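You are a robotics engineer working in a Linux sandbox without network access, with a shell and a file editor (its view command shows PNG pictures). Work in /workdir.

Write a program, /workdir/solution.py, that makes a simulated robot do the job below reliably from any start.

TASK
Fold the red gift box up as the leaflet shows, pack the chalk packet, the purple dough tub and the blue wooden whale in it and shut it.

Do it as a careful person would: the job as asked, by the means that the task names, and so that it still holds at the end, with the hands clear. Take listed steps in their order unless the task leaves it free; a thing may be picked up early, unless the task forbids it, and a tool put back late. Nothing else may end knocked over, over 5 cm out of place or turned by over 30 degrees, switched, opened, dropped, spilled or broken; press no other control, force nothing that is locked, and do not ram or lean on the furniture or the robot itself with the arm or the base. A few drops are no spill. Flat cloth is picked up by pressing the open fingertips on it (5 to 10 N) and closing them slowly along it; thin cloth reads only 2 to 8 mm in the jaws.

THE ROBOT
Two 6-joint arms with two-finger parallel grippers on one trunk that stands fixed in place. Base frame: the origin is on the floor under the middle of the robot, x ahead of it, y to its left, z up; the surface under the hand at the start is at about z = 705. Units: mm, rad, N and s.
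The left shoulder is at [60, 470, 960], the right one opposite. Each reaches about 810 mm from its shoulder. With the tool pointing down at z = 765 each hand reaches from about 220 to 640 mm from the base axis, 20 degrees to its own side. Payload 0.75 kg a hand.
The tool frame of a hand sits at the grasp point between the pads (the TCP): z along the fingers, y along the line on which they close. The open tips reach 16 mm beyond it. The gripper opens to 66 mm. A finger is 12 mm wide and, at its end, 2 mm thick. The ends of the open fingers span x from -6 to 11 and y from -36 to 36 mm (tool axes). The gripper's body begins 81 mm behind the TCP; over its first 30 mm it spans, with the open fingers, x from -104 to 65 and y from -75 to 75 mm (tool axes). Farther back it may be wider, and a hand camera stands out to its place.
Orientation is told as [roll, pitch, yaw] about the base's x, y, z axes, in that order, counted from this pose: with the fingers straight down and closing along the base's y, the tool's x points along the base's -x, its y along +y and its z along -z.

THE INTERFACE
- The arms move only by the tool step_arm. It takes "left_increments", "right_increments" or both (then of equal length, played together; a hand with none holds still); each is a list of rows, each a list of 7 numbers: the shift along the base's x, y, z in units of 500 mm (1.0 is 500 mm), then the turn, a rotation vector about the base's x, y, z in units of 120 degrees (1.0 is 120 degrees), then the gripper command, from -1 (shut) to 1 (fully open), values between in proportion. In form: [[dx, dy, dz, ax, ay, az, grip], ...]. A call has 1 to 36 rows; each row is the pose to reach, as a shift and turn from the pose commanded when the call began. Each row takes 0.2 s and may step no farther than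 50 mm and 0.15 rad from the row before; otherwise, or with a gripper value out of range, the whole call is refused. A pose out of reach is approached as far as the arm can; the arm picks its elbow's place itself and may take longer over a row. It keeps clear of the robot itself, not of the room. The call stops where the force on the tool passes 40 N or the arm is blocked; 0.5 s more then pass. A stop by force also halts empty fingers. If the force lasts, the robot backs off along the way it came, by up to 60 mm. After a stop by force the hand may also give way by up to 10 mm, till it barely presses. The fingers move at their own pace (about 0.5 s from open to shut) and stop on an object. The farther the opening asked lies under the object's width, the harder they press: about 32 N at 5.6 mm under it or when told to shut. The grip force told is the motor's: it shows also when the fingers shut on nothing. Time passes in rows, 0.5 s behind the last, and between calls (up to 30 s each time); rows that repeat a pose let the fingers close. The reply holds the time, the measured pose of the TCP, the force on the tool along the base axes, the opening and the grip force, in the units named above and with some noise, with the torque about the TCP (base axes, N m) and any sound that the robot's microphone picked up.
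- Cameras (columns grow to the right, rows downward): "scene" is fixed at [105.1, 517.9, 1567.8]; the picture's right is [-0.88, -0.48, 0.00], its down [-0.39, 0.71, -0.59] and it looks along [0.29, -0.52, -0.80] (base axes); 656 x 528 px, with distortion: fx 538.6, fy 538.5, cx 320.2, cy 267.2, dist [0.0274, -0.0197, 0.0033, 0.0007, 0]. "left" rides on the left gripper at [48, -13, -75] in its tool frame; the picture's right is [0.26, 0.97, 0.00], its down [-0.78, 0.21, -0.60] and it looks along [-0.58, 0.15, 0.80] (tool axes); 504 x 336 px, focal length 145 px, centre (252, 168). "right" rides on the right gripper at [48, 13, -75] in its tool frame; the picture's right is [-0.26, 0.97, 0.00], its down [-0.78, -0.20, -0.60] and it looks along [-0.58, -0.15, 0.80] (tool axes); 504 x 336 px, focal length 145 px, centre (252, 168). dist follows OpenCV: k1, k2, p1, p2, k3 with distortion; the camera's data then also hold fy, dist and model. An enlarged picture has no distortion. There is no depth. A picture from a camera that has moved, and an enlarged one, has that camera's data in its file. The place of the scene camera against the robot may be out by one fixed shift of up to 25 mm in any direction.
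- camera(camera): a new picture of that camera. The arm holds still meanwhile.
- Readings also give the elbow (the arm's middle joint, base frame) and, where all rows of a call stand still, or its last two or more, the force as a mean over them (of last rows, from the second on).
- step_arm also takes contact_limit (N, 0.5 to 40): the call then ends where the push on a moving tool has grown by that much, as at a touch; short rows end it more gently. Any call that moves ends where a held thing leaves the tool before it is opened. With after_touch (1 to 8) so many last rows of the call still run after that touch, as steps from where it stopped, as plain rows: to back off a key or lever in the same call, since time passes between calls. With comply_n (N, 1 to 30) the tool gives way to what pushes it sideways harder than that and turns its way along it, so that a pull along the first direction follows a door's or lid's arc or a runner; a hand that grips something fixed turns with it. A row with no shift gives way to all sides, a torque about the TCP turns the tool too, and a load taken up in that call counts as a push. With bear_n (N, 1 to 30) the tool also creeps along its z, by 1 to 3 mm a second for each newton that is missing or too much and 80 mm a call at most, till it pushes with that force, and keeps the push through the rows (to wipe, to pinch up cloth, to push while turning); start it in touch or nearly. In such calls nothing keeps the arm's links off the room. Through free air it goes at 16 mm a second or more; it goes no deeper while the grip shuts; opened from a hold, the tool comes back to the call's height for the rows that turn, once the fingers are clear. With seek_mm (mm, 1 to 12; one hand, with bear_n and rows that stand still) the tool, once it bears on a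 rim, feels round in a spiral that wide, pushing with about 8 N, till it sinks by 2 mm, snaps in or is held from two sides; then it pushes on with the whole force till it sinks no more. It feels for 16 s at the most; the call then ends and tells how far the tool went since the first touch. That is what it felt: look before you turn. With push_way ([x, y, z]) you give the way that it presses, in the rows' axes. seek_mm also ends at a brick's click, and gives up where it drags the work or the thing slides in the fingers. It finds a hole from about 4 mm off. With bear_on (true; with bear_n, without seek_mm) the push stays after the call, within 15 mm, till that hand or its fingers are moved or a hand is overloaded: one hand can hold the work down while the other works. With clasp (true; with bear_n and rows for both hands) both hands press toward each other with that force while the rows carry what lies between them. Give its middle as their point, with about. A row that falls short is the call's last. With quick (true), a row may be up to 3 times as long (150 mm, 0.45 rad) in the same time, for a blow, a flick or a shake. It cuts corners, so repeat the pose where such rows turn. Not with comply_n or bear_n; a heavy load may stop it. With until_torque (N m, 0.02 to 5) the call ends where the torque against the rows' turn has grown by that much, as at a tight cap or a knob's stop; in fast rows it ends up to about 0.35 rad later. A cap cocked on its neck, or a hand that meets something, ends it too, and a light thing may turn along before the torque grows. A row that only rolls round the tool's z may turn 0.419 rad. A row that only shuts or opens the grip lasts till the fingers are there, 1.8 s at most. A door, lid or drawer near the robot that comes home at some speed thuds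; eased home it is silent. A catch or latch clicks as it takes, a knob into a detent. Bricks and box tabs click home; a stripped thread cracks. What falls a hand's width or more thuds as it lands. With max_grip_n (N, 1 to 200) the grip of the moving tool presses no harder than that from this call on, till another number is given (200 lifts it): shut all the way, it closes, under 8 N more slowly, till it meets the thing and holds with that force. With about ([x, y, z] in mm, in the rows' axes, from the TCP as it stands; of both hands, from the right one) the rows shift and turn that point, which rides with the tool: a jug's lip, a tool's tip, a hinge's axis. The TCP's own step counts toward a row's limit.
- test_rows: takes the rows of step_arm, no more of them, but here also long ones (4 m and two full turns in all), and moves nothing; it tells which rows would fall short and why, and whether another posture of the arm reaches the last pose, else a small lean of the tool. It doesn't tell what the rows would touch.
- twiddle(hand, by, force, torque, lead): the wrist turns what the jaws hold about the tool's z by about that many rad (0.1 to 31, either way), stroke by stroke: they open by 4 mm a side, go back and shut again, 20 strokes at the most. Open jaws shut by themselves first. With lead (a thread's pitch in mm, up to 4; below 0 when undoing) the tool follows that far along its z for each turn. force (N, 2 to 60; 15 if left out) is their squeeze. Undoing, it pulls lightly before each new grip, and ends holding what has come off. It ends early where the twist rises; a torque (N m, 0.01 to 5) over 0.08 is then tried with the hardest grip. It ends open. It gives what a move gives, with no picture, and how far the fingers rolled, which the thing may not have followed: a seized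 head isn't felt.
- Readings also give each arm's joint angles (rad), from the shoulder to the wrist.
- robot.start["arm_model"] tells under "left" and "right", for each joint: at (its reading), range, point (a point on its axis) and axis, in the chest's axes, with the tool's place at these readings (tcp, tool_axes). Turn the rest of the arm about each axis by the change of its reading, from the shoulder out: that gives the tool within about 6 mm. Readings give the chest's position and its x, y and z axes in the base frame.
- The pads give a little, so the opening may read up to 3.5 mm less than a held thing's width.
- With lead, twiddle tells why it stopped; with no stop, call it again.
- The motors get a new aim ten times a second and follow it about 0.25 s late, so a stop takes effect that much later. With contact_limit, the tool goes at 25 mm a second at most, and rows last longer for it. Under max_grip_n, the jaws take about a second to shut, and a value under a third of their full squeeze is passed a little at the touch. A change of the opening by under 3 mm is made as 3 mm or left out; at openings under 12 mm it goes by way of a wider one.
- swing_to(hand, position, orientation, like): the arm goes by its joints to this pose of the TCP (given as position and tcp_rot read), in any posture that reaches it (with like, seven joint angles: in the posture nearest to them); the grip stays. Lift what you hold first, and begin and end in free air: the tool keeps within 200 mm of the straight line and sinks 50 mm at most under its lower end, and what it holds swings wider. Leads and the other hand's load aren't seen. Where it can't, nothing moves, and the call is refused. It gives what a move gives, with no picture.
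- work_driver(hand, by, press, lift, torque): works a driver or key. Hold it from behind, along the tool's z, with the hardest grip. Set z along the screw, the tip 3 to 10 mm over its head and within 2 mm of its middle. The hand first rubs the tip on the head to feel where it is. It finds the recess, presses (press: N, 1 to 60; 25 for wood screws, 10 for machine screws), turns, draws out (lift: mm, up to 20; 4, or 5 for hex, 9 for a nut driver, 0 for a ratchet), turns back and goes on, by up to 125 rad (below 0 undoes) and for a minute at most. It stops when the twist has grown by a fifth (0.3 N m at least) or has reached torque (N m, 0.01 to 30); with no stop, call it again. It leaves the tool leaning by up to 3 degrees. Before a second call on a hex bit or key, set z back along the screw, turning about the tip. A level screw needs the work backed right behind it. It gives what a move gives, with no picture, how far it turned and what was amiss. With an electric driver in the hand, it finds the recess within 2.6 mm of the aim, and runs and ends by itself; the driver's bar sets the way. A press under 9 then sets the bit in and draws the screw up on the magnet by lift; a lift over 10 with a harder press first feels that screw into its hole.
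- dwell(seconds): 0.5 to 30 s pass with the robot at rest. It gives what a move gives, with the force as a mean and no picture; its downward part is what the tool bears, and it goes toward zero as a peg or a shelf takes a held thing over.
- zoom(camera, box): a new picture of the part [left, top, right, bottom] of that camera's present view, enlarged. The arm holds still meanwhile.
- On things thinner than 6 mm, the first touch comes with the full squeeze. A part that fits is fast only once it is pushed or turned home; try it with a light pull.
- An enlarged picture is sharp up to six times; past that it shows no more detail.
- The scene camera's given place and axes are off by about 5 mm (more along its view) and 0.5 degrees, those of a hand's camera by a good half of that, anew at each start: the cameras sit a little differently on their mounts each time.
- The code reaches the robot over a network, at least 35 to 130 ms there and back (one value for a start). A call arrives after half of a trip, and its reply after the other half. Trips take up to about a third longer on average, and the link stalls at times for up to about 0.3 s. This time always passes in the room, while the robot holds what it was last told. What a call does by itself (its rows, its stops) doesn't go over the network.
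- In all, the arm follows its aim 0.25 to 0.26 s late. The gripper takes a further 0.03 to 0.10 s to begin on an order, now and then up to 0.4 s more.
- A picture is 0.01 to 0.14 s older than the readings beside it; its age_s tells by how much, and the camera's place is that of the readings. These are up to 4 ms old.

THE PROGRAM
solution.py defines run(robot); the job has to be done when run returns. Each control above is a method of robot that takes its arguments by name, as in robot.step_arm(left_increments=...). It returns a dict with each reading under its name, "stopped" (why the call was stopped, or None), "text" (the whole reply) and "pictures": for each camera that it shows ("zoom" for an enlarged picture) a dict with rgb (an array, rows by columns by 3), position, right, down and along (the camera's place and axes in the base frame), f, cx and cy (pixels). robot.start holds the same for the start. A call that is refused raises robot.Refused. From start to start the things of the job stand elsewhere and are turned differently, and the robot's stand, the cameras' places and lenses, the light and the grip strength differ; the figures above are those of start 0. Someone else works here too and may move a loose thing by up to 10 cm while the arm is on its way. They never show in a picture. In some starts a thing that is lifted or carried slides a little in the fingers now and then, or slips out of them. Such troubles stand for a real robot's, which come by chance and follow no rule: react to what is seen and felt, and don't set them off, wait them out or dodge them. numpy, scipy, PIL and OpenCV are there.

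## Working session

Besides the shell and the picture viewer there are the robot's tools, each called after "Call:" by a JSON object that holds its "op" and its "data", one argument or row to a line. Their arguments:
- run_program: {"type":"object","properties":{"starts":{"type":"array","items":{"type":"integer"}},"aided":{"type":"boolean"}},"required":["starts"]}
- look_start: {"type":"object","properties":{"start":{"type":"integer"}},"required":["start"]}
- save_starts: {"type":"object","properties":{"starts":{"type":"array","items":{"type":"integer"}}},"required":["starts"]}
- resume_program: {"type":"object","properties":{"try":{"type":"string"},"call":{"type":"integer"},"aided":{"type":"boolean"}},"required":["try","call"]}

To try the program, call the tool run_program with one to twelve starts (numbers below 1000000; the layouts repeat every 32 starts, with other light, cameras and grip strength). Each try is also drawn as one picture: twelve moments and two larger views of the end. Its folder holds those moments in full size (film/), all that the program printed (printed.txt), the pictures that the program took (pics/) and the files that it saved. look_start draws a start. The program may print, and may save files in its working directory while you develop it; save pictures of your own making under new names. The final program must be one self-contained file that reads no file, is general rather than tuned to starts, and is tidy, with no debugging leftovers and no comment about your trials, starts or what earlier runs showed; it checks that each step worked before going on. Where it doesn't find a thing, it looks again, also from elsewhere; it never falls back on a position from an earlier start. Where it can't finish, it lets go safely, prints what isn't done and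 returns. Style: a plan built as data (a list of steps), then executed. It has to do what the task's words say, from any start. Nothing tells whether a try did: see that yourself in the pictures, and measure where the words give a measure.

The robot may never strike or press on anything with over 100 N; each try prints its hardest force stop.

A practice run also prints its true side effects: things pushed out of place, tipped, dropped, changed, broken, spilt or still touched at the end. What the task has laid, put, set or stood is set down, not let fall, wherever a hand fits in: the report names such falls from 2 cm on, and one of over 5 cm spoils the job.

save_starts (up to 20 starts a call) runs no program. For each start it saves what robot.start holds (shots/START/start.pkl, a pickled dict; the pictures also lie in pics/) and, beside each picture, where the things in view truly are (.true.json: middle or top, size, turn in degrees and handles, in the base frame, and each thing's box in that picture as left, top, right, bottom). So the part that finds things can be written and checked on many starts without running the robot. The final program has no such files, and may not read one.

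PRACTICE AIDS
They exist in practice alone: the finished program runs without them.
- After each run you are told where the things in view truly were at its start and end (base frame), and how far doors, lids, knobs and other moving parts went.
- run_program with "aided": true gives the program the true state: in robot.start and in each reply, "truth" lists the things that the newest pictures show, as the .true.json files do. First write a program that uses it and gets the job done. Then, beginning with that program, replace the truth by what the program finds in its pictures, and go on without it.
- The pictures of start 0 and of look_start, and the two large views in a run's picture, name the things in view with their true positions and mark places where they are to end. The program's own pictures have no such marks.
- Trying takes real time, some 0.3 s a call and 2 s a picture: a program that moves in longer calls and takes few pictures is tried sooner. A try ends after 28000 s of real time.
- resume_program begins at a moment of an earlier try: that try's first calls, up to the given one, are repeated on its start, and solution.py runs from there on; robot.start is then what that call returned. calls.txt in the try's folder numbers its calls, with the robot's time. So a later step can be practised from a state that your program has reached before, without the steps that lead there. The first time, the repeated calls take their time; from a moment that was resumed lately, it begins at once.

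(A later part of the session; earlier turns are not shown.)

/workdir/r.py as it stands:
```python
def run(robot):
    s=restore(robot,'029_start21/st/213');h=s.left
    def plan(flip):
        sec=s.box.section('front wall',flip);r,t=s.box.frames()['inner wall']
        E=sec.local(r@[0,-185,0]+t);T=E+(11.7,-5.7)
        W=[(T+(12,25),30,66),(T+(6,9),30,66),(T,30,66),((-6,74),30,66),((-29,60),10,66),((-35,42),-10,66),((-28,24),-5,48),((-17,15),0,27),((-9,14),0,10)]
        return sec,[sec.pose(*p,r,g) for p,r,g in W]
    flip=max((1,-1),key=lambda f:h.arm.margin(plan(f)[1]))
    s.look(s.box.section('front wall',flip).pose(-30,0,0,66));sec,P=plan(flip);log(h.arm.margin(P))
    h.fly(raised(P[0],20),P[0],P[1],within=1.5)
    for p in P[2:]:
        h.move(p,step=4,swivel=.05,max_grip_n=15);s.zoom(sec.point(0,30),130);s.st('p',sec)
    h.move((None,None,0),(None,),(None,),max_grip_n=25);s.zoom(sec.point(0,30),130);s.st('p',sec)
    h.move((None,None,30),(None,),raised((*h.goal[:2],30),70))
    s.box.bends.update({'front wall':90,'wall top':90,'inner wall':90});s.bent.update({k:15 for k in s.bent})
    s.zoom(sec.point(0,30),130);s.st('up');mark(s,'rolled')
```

View /workdir/v/a.png

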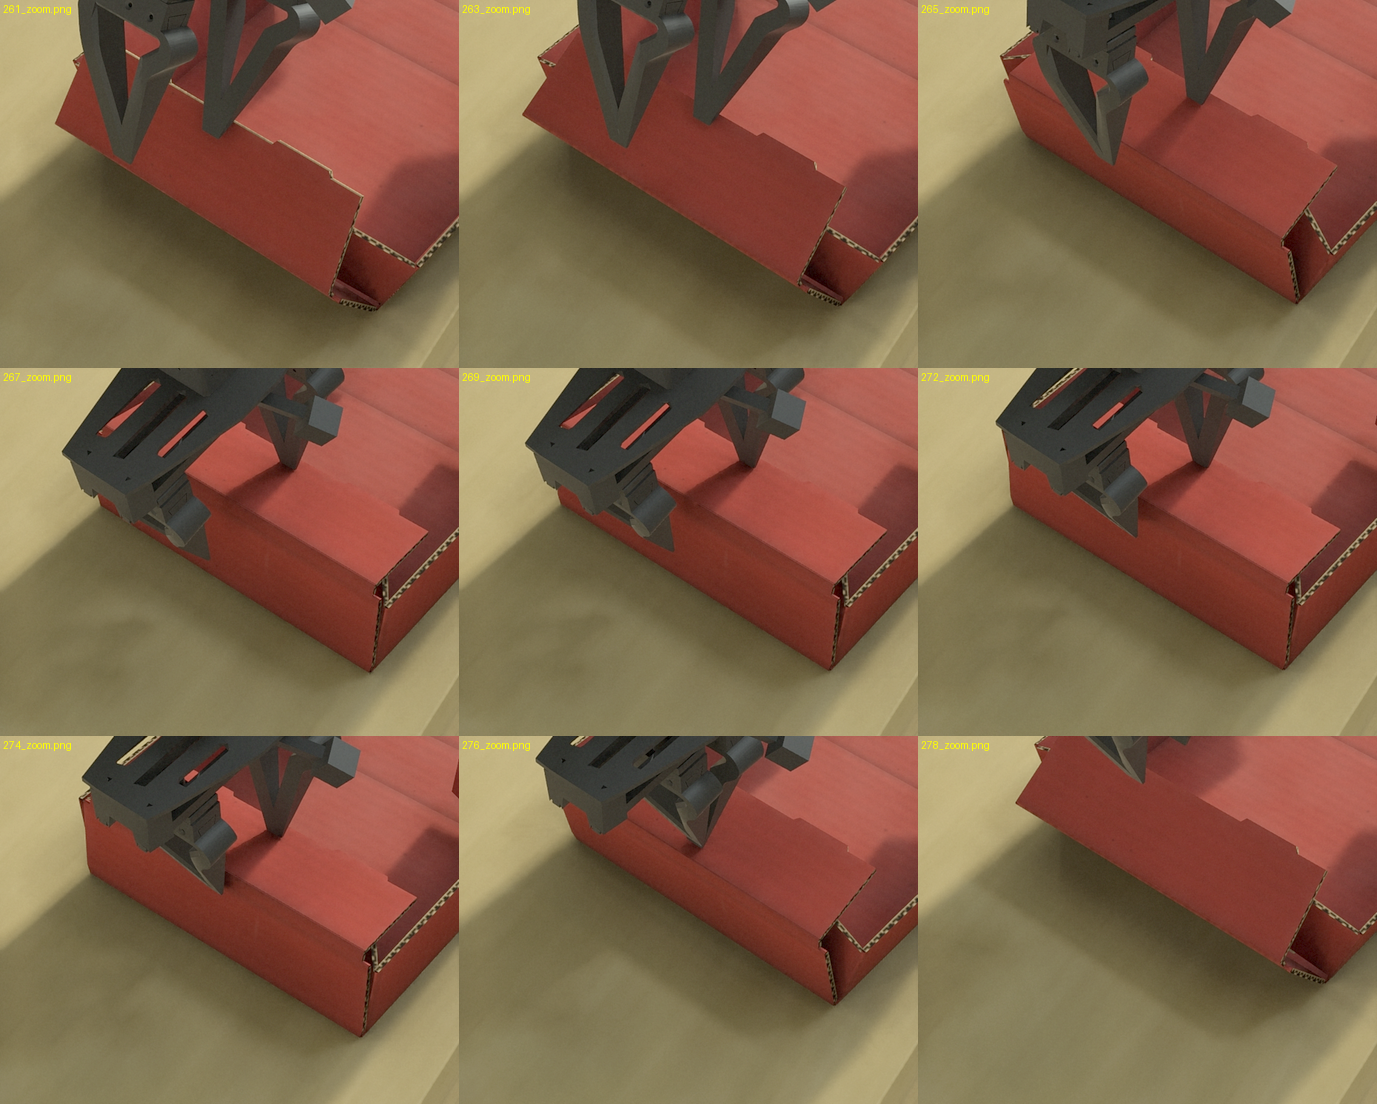

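```bash
cd /workdir && ls && cat mk.sh last.sh && wc -l src/*.py dev.py e9.py r.py && cat src/a_base.py src/b_arm.py
```

```text
__pycache__
dev.py
e1.py
e2.py
e3.py
e4.py
e5.py
e6.py
e7.py
e8.py
e9.py
fing.py
fit0.py
fit1.py
kin.py
last.sh
lib0.py
lib1.py
mk.sh
mont.py
off.py
old_cal.py
pics
r.py
runs
shots
solution.py
src
start0
t.py
tab.py
util.py
v
#!/bin/bash
cd /workdir; cat src/[a-x]_*.py dev.py "$@" > solution.py; python3 -m py_compile solution.py
#!/bin/bash
R=$(ls -d /workdir/runs/* | tail -1); cat $R/log.txt | sed 's/  */ /g; s/\[ /[/g; s/ \]/]/g; s/\.0,/,/g; s/\.0\]/]/g' | sed -E "s/ (${3:-zzz})=[-0-9~]+//g" | cut -c1-${1:-260}; echo $R; ls $R/pics/*.png | tail -${2:-16} | xargs -n1 basename | sed 's/.png//' | tr '\n' ' '
   78 src/a_base.py
  240 src/b_arm.py
   96 src/c_box.py
  170 src/d_see.py
   79 src/f_fold.py
   52 dev.py
   83 e9.py
   16 r.py
  814 total
import math
import re
import numpy as np
import cv2
from scipy.ndimage import map_coordinates
from scipy.optimize import least_squares
from scipy.spatial.transform import Rotation

X, Y, Z = np.eye(3)
DOWN = np.diag([-1.0, 1.0, -1.0])   # tool axes with the fingers straight down
TIP = 16.0                          # fingertips beyond the TCP
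OPEN = 66.0                         # widest jaw


class Failed(Exception):
    """A step could not be done."""


# ---------------------------------------------------------------- geometry

def unit(v):
    v = np.asarray(v, float)
    return v / np.linalg.norm(v)


def rot(axis, angle):
    x, y, z = axis
    k = np.array([[0, -z, y], [z, 0, -x], [-y, x, 0]])
    return np.eye(3) + math.sin(angle) * k + (1 - math.cos(angle)) * k @ k


def turn(axis, degrees):
    return rot(axis, math.radians(degrees))


def exp_rot(v):
    angle = np.linalg.norm(v)
    return np.eye(3) if angle < 1e-12 else rot(np.asarray(v) / angle, angle)


def log_rot(r):
    return Rotation.from_matrix(r).as_rotvec()


def sind(a):
    return np.sin(np.radians(a))


def cosd(a):
    return np.cos(np.radians(a))


def heading(v):
    return math.degrees(math.atan2(v[1], v[0]))


def wrap(degrees):
    return (degrees + 180) % 360 - 180


def tool(yaw, lean_to=0.0, lean=0.0):
    """Tool axes: turned by yaw, with the wrist leaning toward the heading lean_to."""
    return turn((-sind(lean_to), cosd(lean_to), 0), lean) @ turn(Z, yaw) @ DOWN


def project(cam, points):
    d = np.asarray(points, float) - cam['position']
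    depth = np.maximum(d @ cam['along'], 1.0)
    x, y = d @ cam['right'] / depth, d @ cam['down'] / depth
    if 'dist' in cam:
        k1, k2, p1, p2, k3 = cam['dist']
        r2 = np.minimum(x * x + y * y, 2)
        g = 1 + k1 * r2 + k2 * r2 ** 2 + k3 * r2 ** 3
        x, y = (x * g + 2 * p1 * x * y + p2 * (r2 + 2 * x * x),
                y * g + p1 * (r2 + 2 * y * y) + 2 * p2 * x * y)
    return np.stack([cam['cx'] + cam['f'] * x, cam['cy'] + cam.get('fy', cam['f']) * y], -1)


# ---------------------------------------------------------------- the arms

class Arm:
    """Kinematics and friction of one arm. Its angles are: swivel, shoulder, elbow, roll, pitch, roll."""

    # Lag of each joint behind its aim (rad): constant, per load, per side, per side and load.
    FRICTION = np.array([[0, 0, 4, 0], [0, 0, 8, 5], [0, 0, 6, 5], [0, 0, 3, 0], [0, 0, 4, 0], [0, 0, 5, 0]]) / 1000
    FRICTION_SPREAD = np.array([2, 12, 3, 4]) / 1000
    STIFFNESS = np.array([350, 350, 400, 140, 140, 100])     # N m per rad

    def __init__(self, start, name):
        model = start['arm_model'][name]
        shoulder, elbow, wrist = (np.array(model['point'][j]) for j in (1, 3, 5))
        self.shoulder = shoulder + np.round(start['chest position'], -1)
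        self.upper, self.fore = np.linalg.norm(elbow - shoulder), np.linalg.norm(wrist - elbow)
        self.hand = np.linalg.norm(model['tcp'] - wrist)
        self.crank = model['at'][3] - math.acos(unit(elbow - shoulder) @ unit(wrist - elbow))
        self.sense = np.sign(model['axis'][0][2])
        self.limits = np.delete(model['range'], 2, 0) + np.array([0, 1, -1, 0, 0, 0])[:, None] * self.crank
        self.offsets = np.zeros(6)      # true joint angles less the read ones
        self.mount = np.zeros(6)        # shift and turn of the hand camera on its mount
        self.side = np.zeros(6)         # the way each joint last slid, -1 to 1
        self.friction = self.FRICTION.copy()
        self.lags = []

    def chain(self, q):
        """TCP, tool axes, and a point and the axis of every joint."""
        r, p, points, axes = np.eye(3), self.shoulder, [], []
        for axis, angle, length in zip((Z, Y, Y, Z, Y, Z), q, (0, self.upper, self.fore, 0, self.hand, 0)):
            points.append(p)
            axes.append(r @ axis)
            r = r @ rot(axis, angle)
            p = p + length * r[:, 2]
        return p, r, np.array(points), np.array(axes)

    def forward(self, q):
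        return self.chain(q)[:2]

    def inverse(self, p, r, near=None):
        d = p - self.hand * r[:, 2] - self.shoulder
        bend = math.acos(np.clip((d @ d - self.upper ** 2 - self.fore ** 2) / (2 * self.upper * self.fore), -1, 1))
        tilt = math.atan2(math.hypot(d[0], d[1]), d[2]) - math.atan2(self.fore * math.sin(bend),
                                                                     self.upper + self.fore * math.cos(bend))
        swivel = math.atan2(d[1], d[0])
        m = (rot(Z, swivel) @ rot(Y, tilt + bend)).T @ r
        q = np.array([swivel, tilt, bend, math.atan2(m[1, 2], m[0, 2]), math.acos(np.clip(m[2, 2], -1, 1)),
                      math.atan2(m[2, 1], -m[2, 0])])
        if near is not None:
            q += 2 * np.pi * np.round((near - q) / (2 * np.pi))
        return q

    def margin(self, poses):
        """How far (rad) a path keeps from the joint limits, full stretch and the straight wrist."""
        q, worst = None, 1.0
        for p, r, *_ in poses:
            q = self.inverse(p, r, q)
            read = q - self.offsets
            worst = min(worst, (read - self.limits[:, 0]).min(), (self.limits[:, 1] - read).min(),
                        read[2] - 0.2, 2 * (read[4] - 0.1))
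        return worst

    def robot_angles(self, q):
        s = self.sense
        return [float(v) for v in (s * q[0], q[1] - self.crank, 0, q[2] + self.crank, s * q[3], q[4], s * q[5])]

    def friction_terms(self, q, side):
        p, r, points, axes = self.chain(q)
        masses = [((points[1] + points[2]) / 2, 1), ((points[2] + points[4]) / 2, 3),
                  (p - 120 * r[:, 2] - 10 * r[:, 0], 5)]
        load = 0.0012 * sum(np.sum(axes * np.cross(c - points, -Z), 1) * (np.arange(6) <= last) for c, last in masses)
        return np.stack([np.ones(6), load, side, side * np.abs(load)], 1)

    def lag(self, q, side):
        return np.sum(self.friction_terms(q, side) * self.friction, 1)

    def give(self, q, force):
        """How far the joints give when the fingertips exert this force."""
        p, r, points, axes = self.chain(q)
        return np.cross(axes, p + TIP * r[:, 2] - points) @ force / 1000 / self.STIFFNESS

    def learn(self, q, side, lag, slid):
        """Refit the friction to the lags seen after free moves, the latest counting most."""
        self.lags = self.lags[-59:] + [(self.friction_terms(q, side), lag, slid)]
        terms, lags, used = (np.array(v) for v in zip(*self.lags))
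        weights = used * 0.93 ** np.arange(len(lags))[::-1, None] / 0.0015 ** 2
        for j in range(6):
            f, w = terms[:, j], weights[:, j]
            self.friction[j] = self.FRICTION[j] + np.linalg.solve(
                f.T @ (f * w[:, None]) + np.diag(self.FRICTION_SPREAD ** -2),
                f.T @ (w * (lags[:, j] - f @ self.FRICTION[j])))

    def camera(self, picture, offsets=None, mount=None):
        """The picture with its camera where it truly was."""
        offsets = self.offsets if offsets is None else offsets
        mount = self.mount if mount is None else mount
        p, r = self.forward(picture['angles'])
        true_p, true_r = self.forward(picture['angles'] + offsets)
        m = true_r @ exp_rot(mount[3:]) @ r.T
        return dict(picture, position=true_p + true_r @ (r.T @ (picture['position'] - p) + mount[:3]),
                    **{k: m @ picture[k] for k in ('right', 'down', 'along')})


class Hand:
    """Moves one hand through poses (TCP, tool axes, jaw gap) given as they truly are."""

    def __init__(self, session, name):
        self.session, self.name = session, name
        self.arm = Arm(session.last, name)
        self.aim = self.read()          # the pose that the robot has been told
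        self.goal = (*self.read(), self.gap)

    def reading(self, key):
        return self.session.last[f'{self.name}_{key}']

    @property
    def gap(self):
        return self.reading('finger_gap')

    @property
    def squeeze(self):
        return self.reading('gripper_force')

    def read(self):
        return np.array(self.reading('position')), Rotation.from_euler('xyz', self.reading('tcp_rot')).as_matrix() @ DOWN

    def angles(self):
        near = np.delete(self.reading('joint angles'), 2) * [self.arm.sense, 1, 1, self.arm.sense, 1, self.arm.sense]
        return self.arm.inverse(*self.read(), near)

    def pose(self):
        return self.arm.forward(self.angles() + self.arm.offsets)

    def picture(self):
        shot = self.session.call('camera', camera=self.name)['pictures'][self.name]
        return dict(shot, angles=self.angles(), gap=self.gap)

    def swing(self, p, r):
        """Go by the joints through free air. This also makes the aim known exactly."""
        q = self.arm.inverse(p, r) - self.arm.offsets
        before = self.angles()
        self.aim = self.arm.forward(q)
        self.session.call('swing_to', hand=self.name, position=self.aim[0].tolist(), like=self.arm.robot_angles(q),
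                          orientation=Rotation.from_matrix(self.aim[1] @ DOWN).as_euler('xyz').tolist())
        self.arm.side = np.clip(self.arm.side + (self.angles() - before) / 0.001, -1, 1)
        self.goal = (*self.pose(), self.goal[2])

    def path(self, waypoints, step=30.0, swivel=0.09):
        """Poses along straight lines through the waypoints; None keeps that part of the pose."""
        (p, r, g), poses = self.goal, []
        for waypoint in waypoints:
            p2, r2, g2 = (old if new is None else new for old, new in zip((p, r, g), (*waypoint, None, None)))
            v = log_rot(r2 @ r.T)
            n = max(1, math.ceil(np.linalg.norm(p2 - p) / step), math.ceil(np.linalg.norm(v) / swivel))
            poses += [(p + (p2 - p) * t, exp_rot(v * t) @ r, g + (g2 - g) * t) for t in np.arange(1, n + 1) / n]
            p, r, g = np.asarray(p2, float), r2, g2
        return poses

    def rows(self, poses, pushes):
        """For each pose, joint aims that lead it by the joints' lag and give, in steps that the robot takes."""
        arm, rows = self.arm, []
        q, side, told = self.angles() + arm.offsets, arm.side, arm.inverse(*self.aim, self.angles())
        for index, (pose, push) in enumerate(zip(poses, pushes)):
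            new = arm.inverse(*pose[:2], q)
            side = np.clip(side + (new - q) / 0.001, -1, 1)
            aim = new - arm.offsets + arm.lag(new, side) + arm.give(new, -push * Z)
            (p, r), (p2, r2) = arm.forward(told), arm.forward(aim)
            n = math.ceil(max(1, np.linalg.norm(p2 - p) / 45, np.linalg.norm(log_rot(r2 @ r.T)) / 0.135,
                              np.abs(aim - told).max() / 0.2))
            rows += [dict(index=index, goal=pose, angles=told + (aim - told) * k / n, side=side,
                          slid=np.abs(new - q) > 0.004) for k in range(1, n + 1)]
            q, told = new, aim
        return rows

    def play(self, poses, push=0.0, free=False, carrying=False, **options):
        """Run through the poses, pressing down with push (N). Returns why the robot stopped early, or None."""
        pushes = np.broadcast_to(push, len(poses))
        rows = self.rows(poses, pushes)
        while rows:
            p0, r0 = self.aim
            increments = []
            for row in rows[:36]:
                p, r = self.arm.forward(row['angles'])
                v = log_rot(r @ r0.T)
                if np.linalg.norm(v) > 2.0:
                    break
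                increments.append([*((p - p0) / 500).tolist(), *(v / math.radians(120)).tolist(),
                                   float(np.clip(2 * row['goal'][2] / OPEN - 1, -1, 1))])
            last, before = rows[len(increments) - 1], self.angles()
            stopped = self.session.call('step_arm', **{f'{self.name}_increments': increments}, **options)['stopped']
            if stopped:
                at = re.search(r'row (\d+)', stopped)
                last = rows[min(int(at[1]), len(increments)) - 1] if at else last
                self.arm.side = np.clip(self.arm.side + (self.angles() - before) / 0.001, -1, 1)
                self.goal = (*self.pose(), last['goal'][2])
                self.aim = self.arm.forward(self.angles() + self.arm.lag(self.angles(), self.arm.side)
                                            * ('measured one' not in stopped))
                if carrying or 'left the tool' not in stopped:
                    return stopped
                rest = last['index'] + 1        # card that slides out of the jaws is no reason to stop
                return self.play(poses[rest:], pushes[rest:], **options)
            self.aim, self.goal, self.arm.side = self.arm.forward(last['angles']), last['goal'], last['side']
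            rows = rows[len(increments):]
            if free:
                self.arm.learn(self.angles(), last['side'], last['angles'] - self.angles(), last['slid'])
        return None

    def move(self, *waypoints, step=30.0, swivel=0.09, **options):
        return self.play(self.path(waypoints, step, swivel), **options)

    def fly(self, *waypoints, within=None):
        """Move through free air, easing in; with a tolerance, trim what error is left."""
        poses = [self.goal] + self.path(waypoints)
        (p, r, _), (p2, r2, g) = poses[-2:]
        v = log_rot(r2 @ r.T)
        stopped = self.play(poses[1:-1] + [(p + (p2 - p) * t, exp_rot(v * t) @ r, g) for t in (0.6, 0.85, 1)], free=True)
        for _ in range(2):
            if stopped or within is None or np.linalg.norm(self.pose()[0] - p2) < within:
                break
            self.aim = self.arm.forward(self.angles() + self.arm.lag(self.angles(), self.arm.side))
            stopped = self.play([self.goal] * 2)
        return stopped

    def touch(self, depth, force=5):
        """Sink slowly by up to depth. True if the hand met something."""
        return self.move((self.goal[0] - depth * Z,), step=0.7, contact_limit=force) is not None


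class Session:
    """The robot with its latest readings."""

    def __init__(self, robot):
        self.robot, self.last = robot, robot.start

    def call(self, name, **arguments):
        reply = getattr(self.robot, name)(**arguments)
        if 'left_position' in reply:
            self.last = reply
        return reply
```

```bash
cd /workdir && cat src/c_box.py src/d_see.py src/f_fold.py
```

```text
# ---------------------------------------------------------------- the box

CARD = 3.0      # thickness


def box_panels():
    """name: (parent, a point of its crease, direction away from the crease, outline), on the flat blank.

    The origin is the middle of the floor and y points toward the lid."""
    def both(half):
        return half + [(-x, y) for x, y in half[::-1]]

    panels = {
        'floor': (None, (0, 0), (1, 0), both([(91.5, -76.6), (91.5, 76.6)])),
        'front wall': ('floor', (0, -76.6), (0, -1), both([(93.5, -127.7), (93.5, -76.6)])),
        'wall top': ('front wall', (0, -127.7), (0, -1), both([(89, -134.5), (89, -127.7)])),
        'inner wall': ('wall top', (0, -134.5), (0, -1),
                       both([(33, -185), (35, -188), (65, -188), (67, -185), (86, -185), (89, -134.5)])),
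        'back wall': ('floor', (0, 76.6), (0, 1), both([(93.5, 76.6), (93.5, 127.6)])),
        'lid': ('back wall', (0, 127.6), (0, 1), both([(87.2, 127.6), (87.2, 270.7)])),
        'lid flap': ('lid', (0, 270.7), (0, 1), both([(82, 270.7), (70.5, 314)])),
    }
    for side, s in (('right', 1), ('left', -1)):
        def placed(outline, t=1):
            return [(s * x, t * y) for x, y in outline][::s * t]

        panels[f'{side} side'] = ('floor', (91.5 * s, 0), (s, 0),
                                  placed([(91.5, -73.2), (143, -73.2), (143, 73.2), (91.5, 73.2)]))
        for end, t in (('front', -1), ('back', 1)):
            panels[f'{side} {end} ear'] = (f'{side} side', (118 * s, 73.2 * t), (0, t),
                                           placed([(95, 73.2), (141, 73.2), (141, 113.5), (131, 133), (95, 133)], t))
        panels[f'{side} lid wing'] = ('lid', (87.2 * s, 212), (s, 0),
                                      placed([(87.2, 135), (100, 142), (112, 153), (130, 182), (130, 248), (87.2, 264)]))
    return {name: (parent, np.array([*at, CARD / 2]), np.array([*out, 0.0]), np.array(outline, float))
            for name, (parent, at, out, outline) in panels.items()}


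PANELS = box_panels()


def lineage(name):
    return [name] + lineage(PANELS[name][0]) if name else []


def panel_length(name):
    _, at, out, outline = PANELS[name]
    return np.sort((outline - at[:2]) @ out[:2])[-1 - 4 * (name == 'inner wall')]


class Box:
    """Where the box stands and how far each crease is bent (degrees)."""

    def __init__(self, origin, axes, bends=None):
        self.origin, self.axes = np.array(origin, float), axes
        self.bends = dict.fromkeys(PANELS, 0.0) | (bends or {})

    def frames(self):
        """For each panel, the turn and shift that take it from the flat blank to the room."""
        frames = {None: (self.axes, self.origin)}
        for name, (parent, at, out, _) in PANELS.items():
            r, t = frames[parent]
            bend = turn((out[1], -out[0], 0), self.bends[name])
            frames[name] = (r @ bend, t + r @ (at - bend @ at))
        return frames

    def at(self, x, y, z=0.0):
        return self.origin + self.axes @ (x, y, z)

    def section(self, name, flip=1, along=0.0):
        """The plane across a crease whose parent panel lies flat."""
        _, at, out, _ = PANELS[name]
        return Section(self.at(*at[:2]) + along * self.axes @ np.cross(Z, out), self.axes @ out, self.axes[:, 2], flip)


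class Section:
    """A plane across a crease: e points outward from the crease, h up from the table.

    The jaws close in this plane; roll lifts the outer finger above the inner one."""

    def __init__(self, origin, out, up, flip):
        self.origin, self.out, self.up, self.flip = origin, out, up, flip

    def point(self, e, h):
        return self.origin + e * self.out + h * self.up

    def pose(self, e, h, roll, gap, finger=-1):
        """The pose with the tip of the inner finger (-1), the outer one (1) or their middle (0) at (e, h)."""
        across = self.out * cosd(roll) + self.up * sind(roll)
        z = self.out * sind(roll) - self.up * cosd(roll)
        y = across * self.flip
        return self.point(e, h) - finger * across * gap / 2 - TIP * z, np.stack([np.cross(y, z), y, z], 1), gap

    def local(self, p):
        return np.array([(p - self.origin) @ self.out, (p - self.origin) @ self.up])


# ---------------------------------------------------------------- seeing the fingers and the box

def profiles(image, centres, normals, reach):
    """The image sampled every quarter pixel along a short line through each centre."""
    steps = np.arange(-reach, reach + 0.01, 0.25)
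    q = centres[:, None] + normals[:, None] * steps[:, None] - 0.5
    return steps, map_coordinates(image, [q[..., 1], q[..., 0]], order=1, cval=np.nan)


def step_place(values, first, width):
    """Where, in samples from first, a profile makes its step within the given width."""
    part = np.take_along_axis(values, np.clip(first[:, None] + np.arange(width + 1), 0, values.shape[1] - 1), 1)
    share = (part[:, -1:] - part) / (part[:, -1:] - part[:, :1] + 1e-6)
    return np.clip(share, -0.2, 1.2).sum(1) - 0.5


def image_normals(cam, points, tangents, outward):
    p = project(cam, points)
    t = project(cam, points + tangents) - p
    n = np.c_[t[:, 1], -t[:, 0]] / (np.linalg.norm(t, axis=1)[:, None] + 1e-9)
    return p, n * np.sign(np.sum(n * (project(cam, points + outward) - p), 1))[:, None]


# Outline edges of an open finger (tool axes, y from its pad): from, to, outward, points.
FINGER_EDGES = [((-4.1, 0.7, 8), (-19.9, 4.9, -37), (-1, 0, 0), 14),
                ((8.7, 3.8, 13), (14.4, 14.9, -14), (0, 1, 0), 14),
                ((0, 0, 15.9), (5, 0, 15.9), (0, 0, 1), 5)]


def find_mount(arm, pictures):
    """How the hand camera sits on its mount, from where it sees its own fingers."""
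    spread = np.r_[2.5, 2.5, 2.5, np.radians([0.25] * 3)]
    views = []
    for picture in pictures:
        p, r = arm.forward(picture['angles'])
        edges = [(np.linspace(a, b, n) + Y * picture['gap'] / 2, np.tile(unit(np.subtract(b, a)), (n, 1)),
                  np.tile(out, (n, 1))) for a, b, out, n in FINGER_EDGES]
        points, tangents, outward = (np.vstack([v * (1, s, 1) for v in part for s in (1, -1)]) @ r.T for part in zip(*edges))
        views.append((picture, picture['rgb'].mean(2) + 10, points + p, tangents, outward))
    x = np.zeros(6)
    for reach in (12, 8, 6, 4, 3, 3):
        found = []
        for picture, grey, points, tangents, outward in views:
            p, n = image_normals(arm.camera(picture, np.zeros(6), x * spread), points, tangents, outward)
            steps, v = profiles(grey, p, n, reach + 1)
            rise = np.nan_to_num(np.log(v[:, 8:] / v[:, :-8]))
            k = rise.argmax(1)
            place = np.clip(np.nan_to_num(steps[k] + (step_place(v, k - 3, 14) - 3) / 4), -reach, reach)
            found.append((picture, points, p + n * place[:, None], n * (rise.max(1) > 0.15)[:, None]))

        def misfit(x):
            return np.concatenate([np.sum((project(arm.camera(picture, np.zeros(6), x * spread), points) - e) * n, 1)
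                                   for picture, points, e, n in found] + [0.4 * x])

        x = least_squares(misfit, x, loss='cauchy', f_scale=max(0.4, reach / 6), max_nfev=8).x
    return x * spread


def outline_samples():
    """For each panel: points along its outline, with their tangents and outward normals."""
    samples = {}
    for name, (_, _, _, outline) in PANELS.items():
        rows = []
        for a, b in zip(outline, np.roll(outline, -1, 0)):
            length, t = np.linalg.norm(b - a), unit(b - a)
            if length > 20:
                rows += [[*(a + s * t), 0, *t, 0, t[1], -t[0], 0] for s in np.linspace(3, length - 3, int(length / 4))]
        samples[name] = np.array(rows).reshape(-1, 3, 3).transpose(1, 0, 2)
    return samples


SAMPLES = outline_samples()
HULLS = {name: cv2.convexHull(panel[3].astype('f4'))[:, 0].astype(float) for name, panel in PANELS.items()}


def first_card(frames, eye, points):
    """How far along each ray from the eye the card is first met (1 is at the point), or infinity."""
    nearest = np.full(len(points), np.inf)
    for name, hull in HULLS.items():
        r, t = frames[name]
        start, ray = (eye - t) @ r, (points - eye) @ r
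        far = (CARD / 2 - start[2]) / (ray[:, 2] + 1e-9)
        offset = (start[:2] + far[:, None] * ray[:, :2])[:, None] - hull
        edge = np.roll(hull, -1, 0) - hull
        inside = (edge[:, 0] * offset[..., 1] - edge[:, 1] * offset[..., 0] >= 0).all(1)
        nearest = np.where(inside & (far > 0), np.minimum(nearest, far), nearest)
    return nearest


def silhouette(box, cam):
    """Points of the box's outline against its surroundings: place, panel, pixel and outward normal there."""
    frames, eye, parts = box.frames(), cam['position'], []
    for index, (name, (flat, tangents, normals)) in enumerate(SAMPLES.items()):
        r, t = frames[name]
        view = (eye - t) @ r - flat
        upper = (np.sum(view * normals, 1) > 0) != (view[:, 2] > CARD / 2)
        parts.append(((flat + CARD * upper[:, None] * Z) @ r.T + t, tangents @ r.T,
                      (normals + (2 * upper[:, None] - 1) * Z) @ r.T, np.full(len(flat), index)))
    points, tangents, outward, panel = (np.concatenate(v) for v in zip(*parts))
    aside = np.cross(points - eye, tangents)
    aside *= (np.sign(np.sum(aside * outward, 1)) / (np.linalg.norm(aside, axis=1) + 1e-9))[:, None]
    depth = (points - eye) @ cam['along']
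    p, n = image_normals(cam, points, tangents, aside)
    keep = (depth > 25) & (p > 4).all(1) & (p < np.array(cam['rgb'].shape[1::-1]) - 4).all(1)
    for pixels in (1, 4):
        keep[keep] = np.isinf(first_card(frames, eye, (points + aside * (pixels * depth / cam['f'])[:, None])[keep]))
    return points[keep], panel[keep], p[keep], n[keep]


def redness(rgb):
    r, g, b = (rgb[..., c].astype('f4') for c in range(3))
    return (r - np.maximum(g, b)) / (r + g + 12)


def card_edges(cam, p, n, reach):
    """Along each normal, how far off red card gives way to something lighter; nan where it doesn't."""
    steps, green = profiles(cam['rgb'][..., 1].astype('f4') + 6, p, n, min(40, math.ceil(reach.max())) + 5)
    red = profiles(cam['red'], p, n, steps[-1])[1]
    inner = np.fmax(red[:, :-40], red[:, 12:-28])
    rise = np.log(green[:, 24:-16] / green[:, 16:-24]) * (inner > 0.22) * (red[:, 30:-10] < 0.5 * inner)
    off = steps[20:-20] / reach[:, None]
    rise = np.nan_to_num(rise) * (np.abs(off) <= 1)
    k = (rise * (1 - 0.4 * off ** 2)).argmax(1)
    place = steps[k + 14] + step_place(green, k + 14, 12) / 4
    return np.where(rise[np.arange(len(k)), k] > 0.2, place, np.nan)


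def fit_box(box, cams, pose_spread, bend_spread):
    """The box that best matches the pictures, given how far its pose (mm, degrees) and bends may be off.

    Also gives, for each loose bend, how uncertain it remains, and the share of the outline that was found."""
    names, loose = list(PANELS), list(bend_spread)
    cams = [dict(cam, red=redness(cam['rgb'])) for cam in cams]
    spread = np.r_[pose_spread, list(bend_spread.values())]
    moved_by = np.array([[hinge in lineage(name) for hinge in loose] for name in names])
    x, doubt = np.zeros(len(spread)), np.eye(len(spread))

    def state():
        v = x * spread
        return Box(box.origin + v[:3], exp_rot(np.radians(v[3:6])) @ box.axes,
                   box.bends | {name: box.bends[name] + d for name, d in zip(loose, v[6:])})

    for slack in (1, 1, 0.7, 0.5, 0.3, 0.15, 0.08, 0.04, 0.02, 0.02):
        now, rows = state(), []
        frames = now.frames()
        for cam in cams:
            points, panel, p, n = silhouette(now, cam)
            if not len(p):
                continue
            pull = np.stack([np.sum((project(cam, points + 0.1 * axis) - p) * n, 1) * 10 for axis in (X, Y, Z)], 1)
            columns = [pull, np.radians(np.cross(points - now.origin, pull))]
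            for j, name in enumerate(loose):
                (r, t), (_, at, out, _) = frames[name], PANELS[name]
                columns.append(np.radians(np.cross(points - r @ at - t, pull) @ r @ np.cross(out, Z) * moved_by[panel, j]))
            slope = np.column_stack(columns) * spread
            reach = 2 + 2.5 * np.sqrt(np.sum((slope @ doubt) * slope, 1) + slack ** 2 * np.sum(slope ** 2, 1))
            rows.append((slope, card_edges(cam, p, n, reach), reach, panel))
        if not rows:
            return box, dict(bend_spread), 0.0
        slope, off, reach, panel = (np.concatenate(v) for v in zip(*rows))
        seen, change = np.isfinite(off), np.zeros(len(x))
        slope, off, scale = slope[seen], off[seen], np.clip(reach[seen], 0, 40) / 4
        for _ in range(4):
            weight = 0.25 / (scale ** 2 + (off - slope @ change) ** 2)
            doubt = np.linalg.inv(slope.T @ (slope * weight[:, None]) + np.eye(len(x)))
            change = doubt @ (slope.T @ (off * weight) - x)
        x += change
    return state(), dict(zip(loose, (np.sqrt(np.diag(doubt)) * spread)[6:])), np.sum(np.abs(off) < 1) / len(seen)


# ---------------------------------------------------------------- folding

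TAPER = 0.093       # the pads lean apart behind their tips by this much per mm
SQUARE = -1.5       # roll at which one tip is on the card and the other just over the table
FULL_ROLL = 47.0
BEAR = dict(bear_n=13, push_way=[0, 0, -1])


def set_after(peak):
    """The bend that a crease keeps once it has been bent this far."""
    return max(0.0, 0.6 * (peak - 17))


class Flap:
    """A panel seen along its crease. A narrow strip between two creases may come before it and takes half the bend."""

    def __init__(self, length, strip=0.0):
        self.length, self.strip = length, strip

    def point(self, bend, share=1.0):
        """The point of its outer face at this share of its length."""
        along, normal = np.array([cosd(bend), sind(bend)]), np.array([sind(bend), -cosd(bend)])
        root = self.strip * np.array([cosd(bend / 2), sind(bend / 2)]) + (0, CARD / 2)
        return root + share * self.length * along + CARD / 2 * normal

    def jaw_gap(self, bend, roll, anchor):
        """The gap at which the outer finger meets it while the inner one stands at anchor."""
        across, up = np.array([cosd(roll), sind(roll)]), np.array([-sind(roll), cosd(roll)])
        edge, normal = self.point(bend) - (anchor, CARD), np.array([sind(bend), -cosd(bend)])
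        return edge @ (across - TAPER * up) if bend < roll + 85 else (edge @ normal) / (across @ normal)

    def course(self, bend, most, inmost):
        """Where the inner finger stands, and the (bend, roll) by which the outer one lifts it as far as it can.

        A low flap's edge sticks on the pad and rises with the roll; a steep one slides and can be shut in the jaws."""
        e, h = self.point(bend)
        anchor = max(inmost, e - TAPER * h - OPEN + 4)
        held_at = (self.point(bend) - (anchor, CARD)) @ (-sind(SQUARE), cosd(SQUARE))
        roll, course = SQUARE, [(bend, SQUARE)]
        while bend - roll < 42 and roll < (FULL_ROLL if held_at > 8 else 38) and bend < most:
            bend += 3
            edge = self.point(bend) - (anchor, CARD)
            roll = min(FULL_ROLL, heading(edge) - math.degrees(math.asin(held_at / np.linalg.norm(edge))))
            course.append((bend, roll))
        while bend - roll >= 42 and bend < most:
            bend = min(most, bend + 5)
            roll = min(roll + 3.5, FULL_ROLL, heading(self.point(bend, 0.5) - (anchor, CARD)))
            course.append((bend, roll))
        return anchor, course


def ear_poses(box, name, flip, most=140):
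    """One finger stands inside the corner and the other sweeps the ear round against it."""
    side, _, out, _ = PANELS[name]
    inward, ahead = -box.axes @ PANELS[side][2], box.axes @ out
    corner = box.at(PANELS[side][1][0], PANELS[name][1][1], CARD)
    anchor = np.array([18.0, -30.0])
    overhang = 50 * math.tan(math.radians(90 - box.bends[side]))
    swings = np.arange(25, 70)
    clear = anchor[0] - (OPEN + 4) * sind(swings) + 19 * cosd(swings) < -overhang - 6
    first = swings[np.argmax(clear)] if clear.any() else swings[-1]
    tips = [anchor + OPEN * np.array([-sind(first), cosd(first)])]
    for bend in np.linspace(0, most, 15):
        radius = 26 + 6 * bend / 140
        tips.append(radius * np.array([sind(bend), cosd(bend)]) + CARD / 2 * np.array([-cosd(bend), sind(bend)]))
    poses = []
    for tip in tips:
        jaw = tip - anchor
        gap = min(OPEN, np.linalg.norm(jaw))
        section = Section(corner + anchor[0] * inward + anchor[1] * ahead, unit(jaw[0] * inward + jaw[1] * ahead),
                          box.axes[:, 2], flip)
        poses.append(section.pose(0, 0, 3.5, gap))
    return poses, section


def raised(pose, by):
    return (pose[0] + by * Z, *pose[1:])
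```

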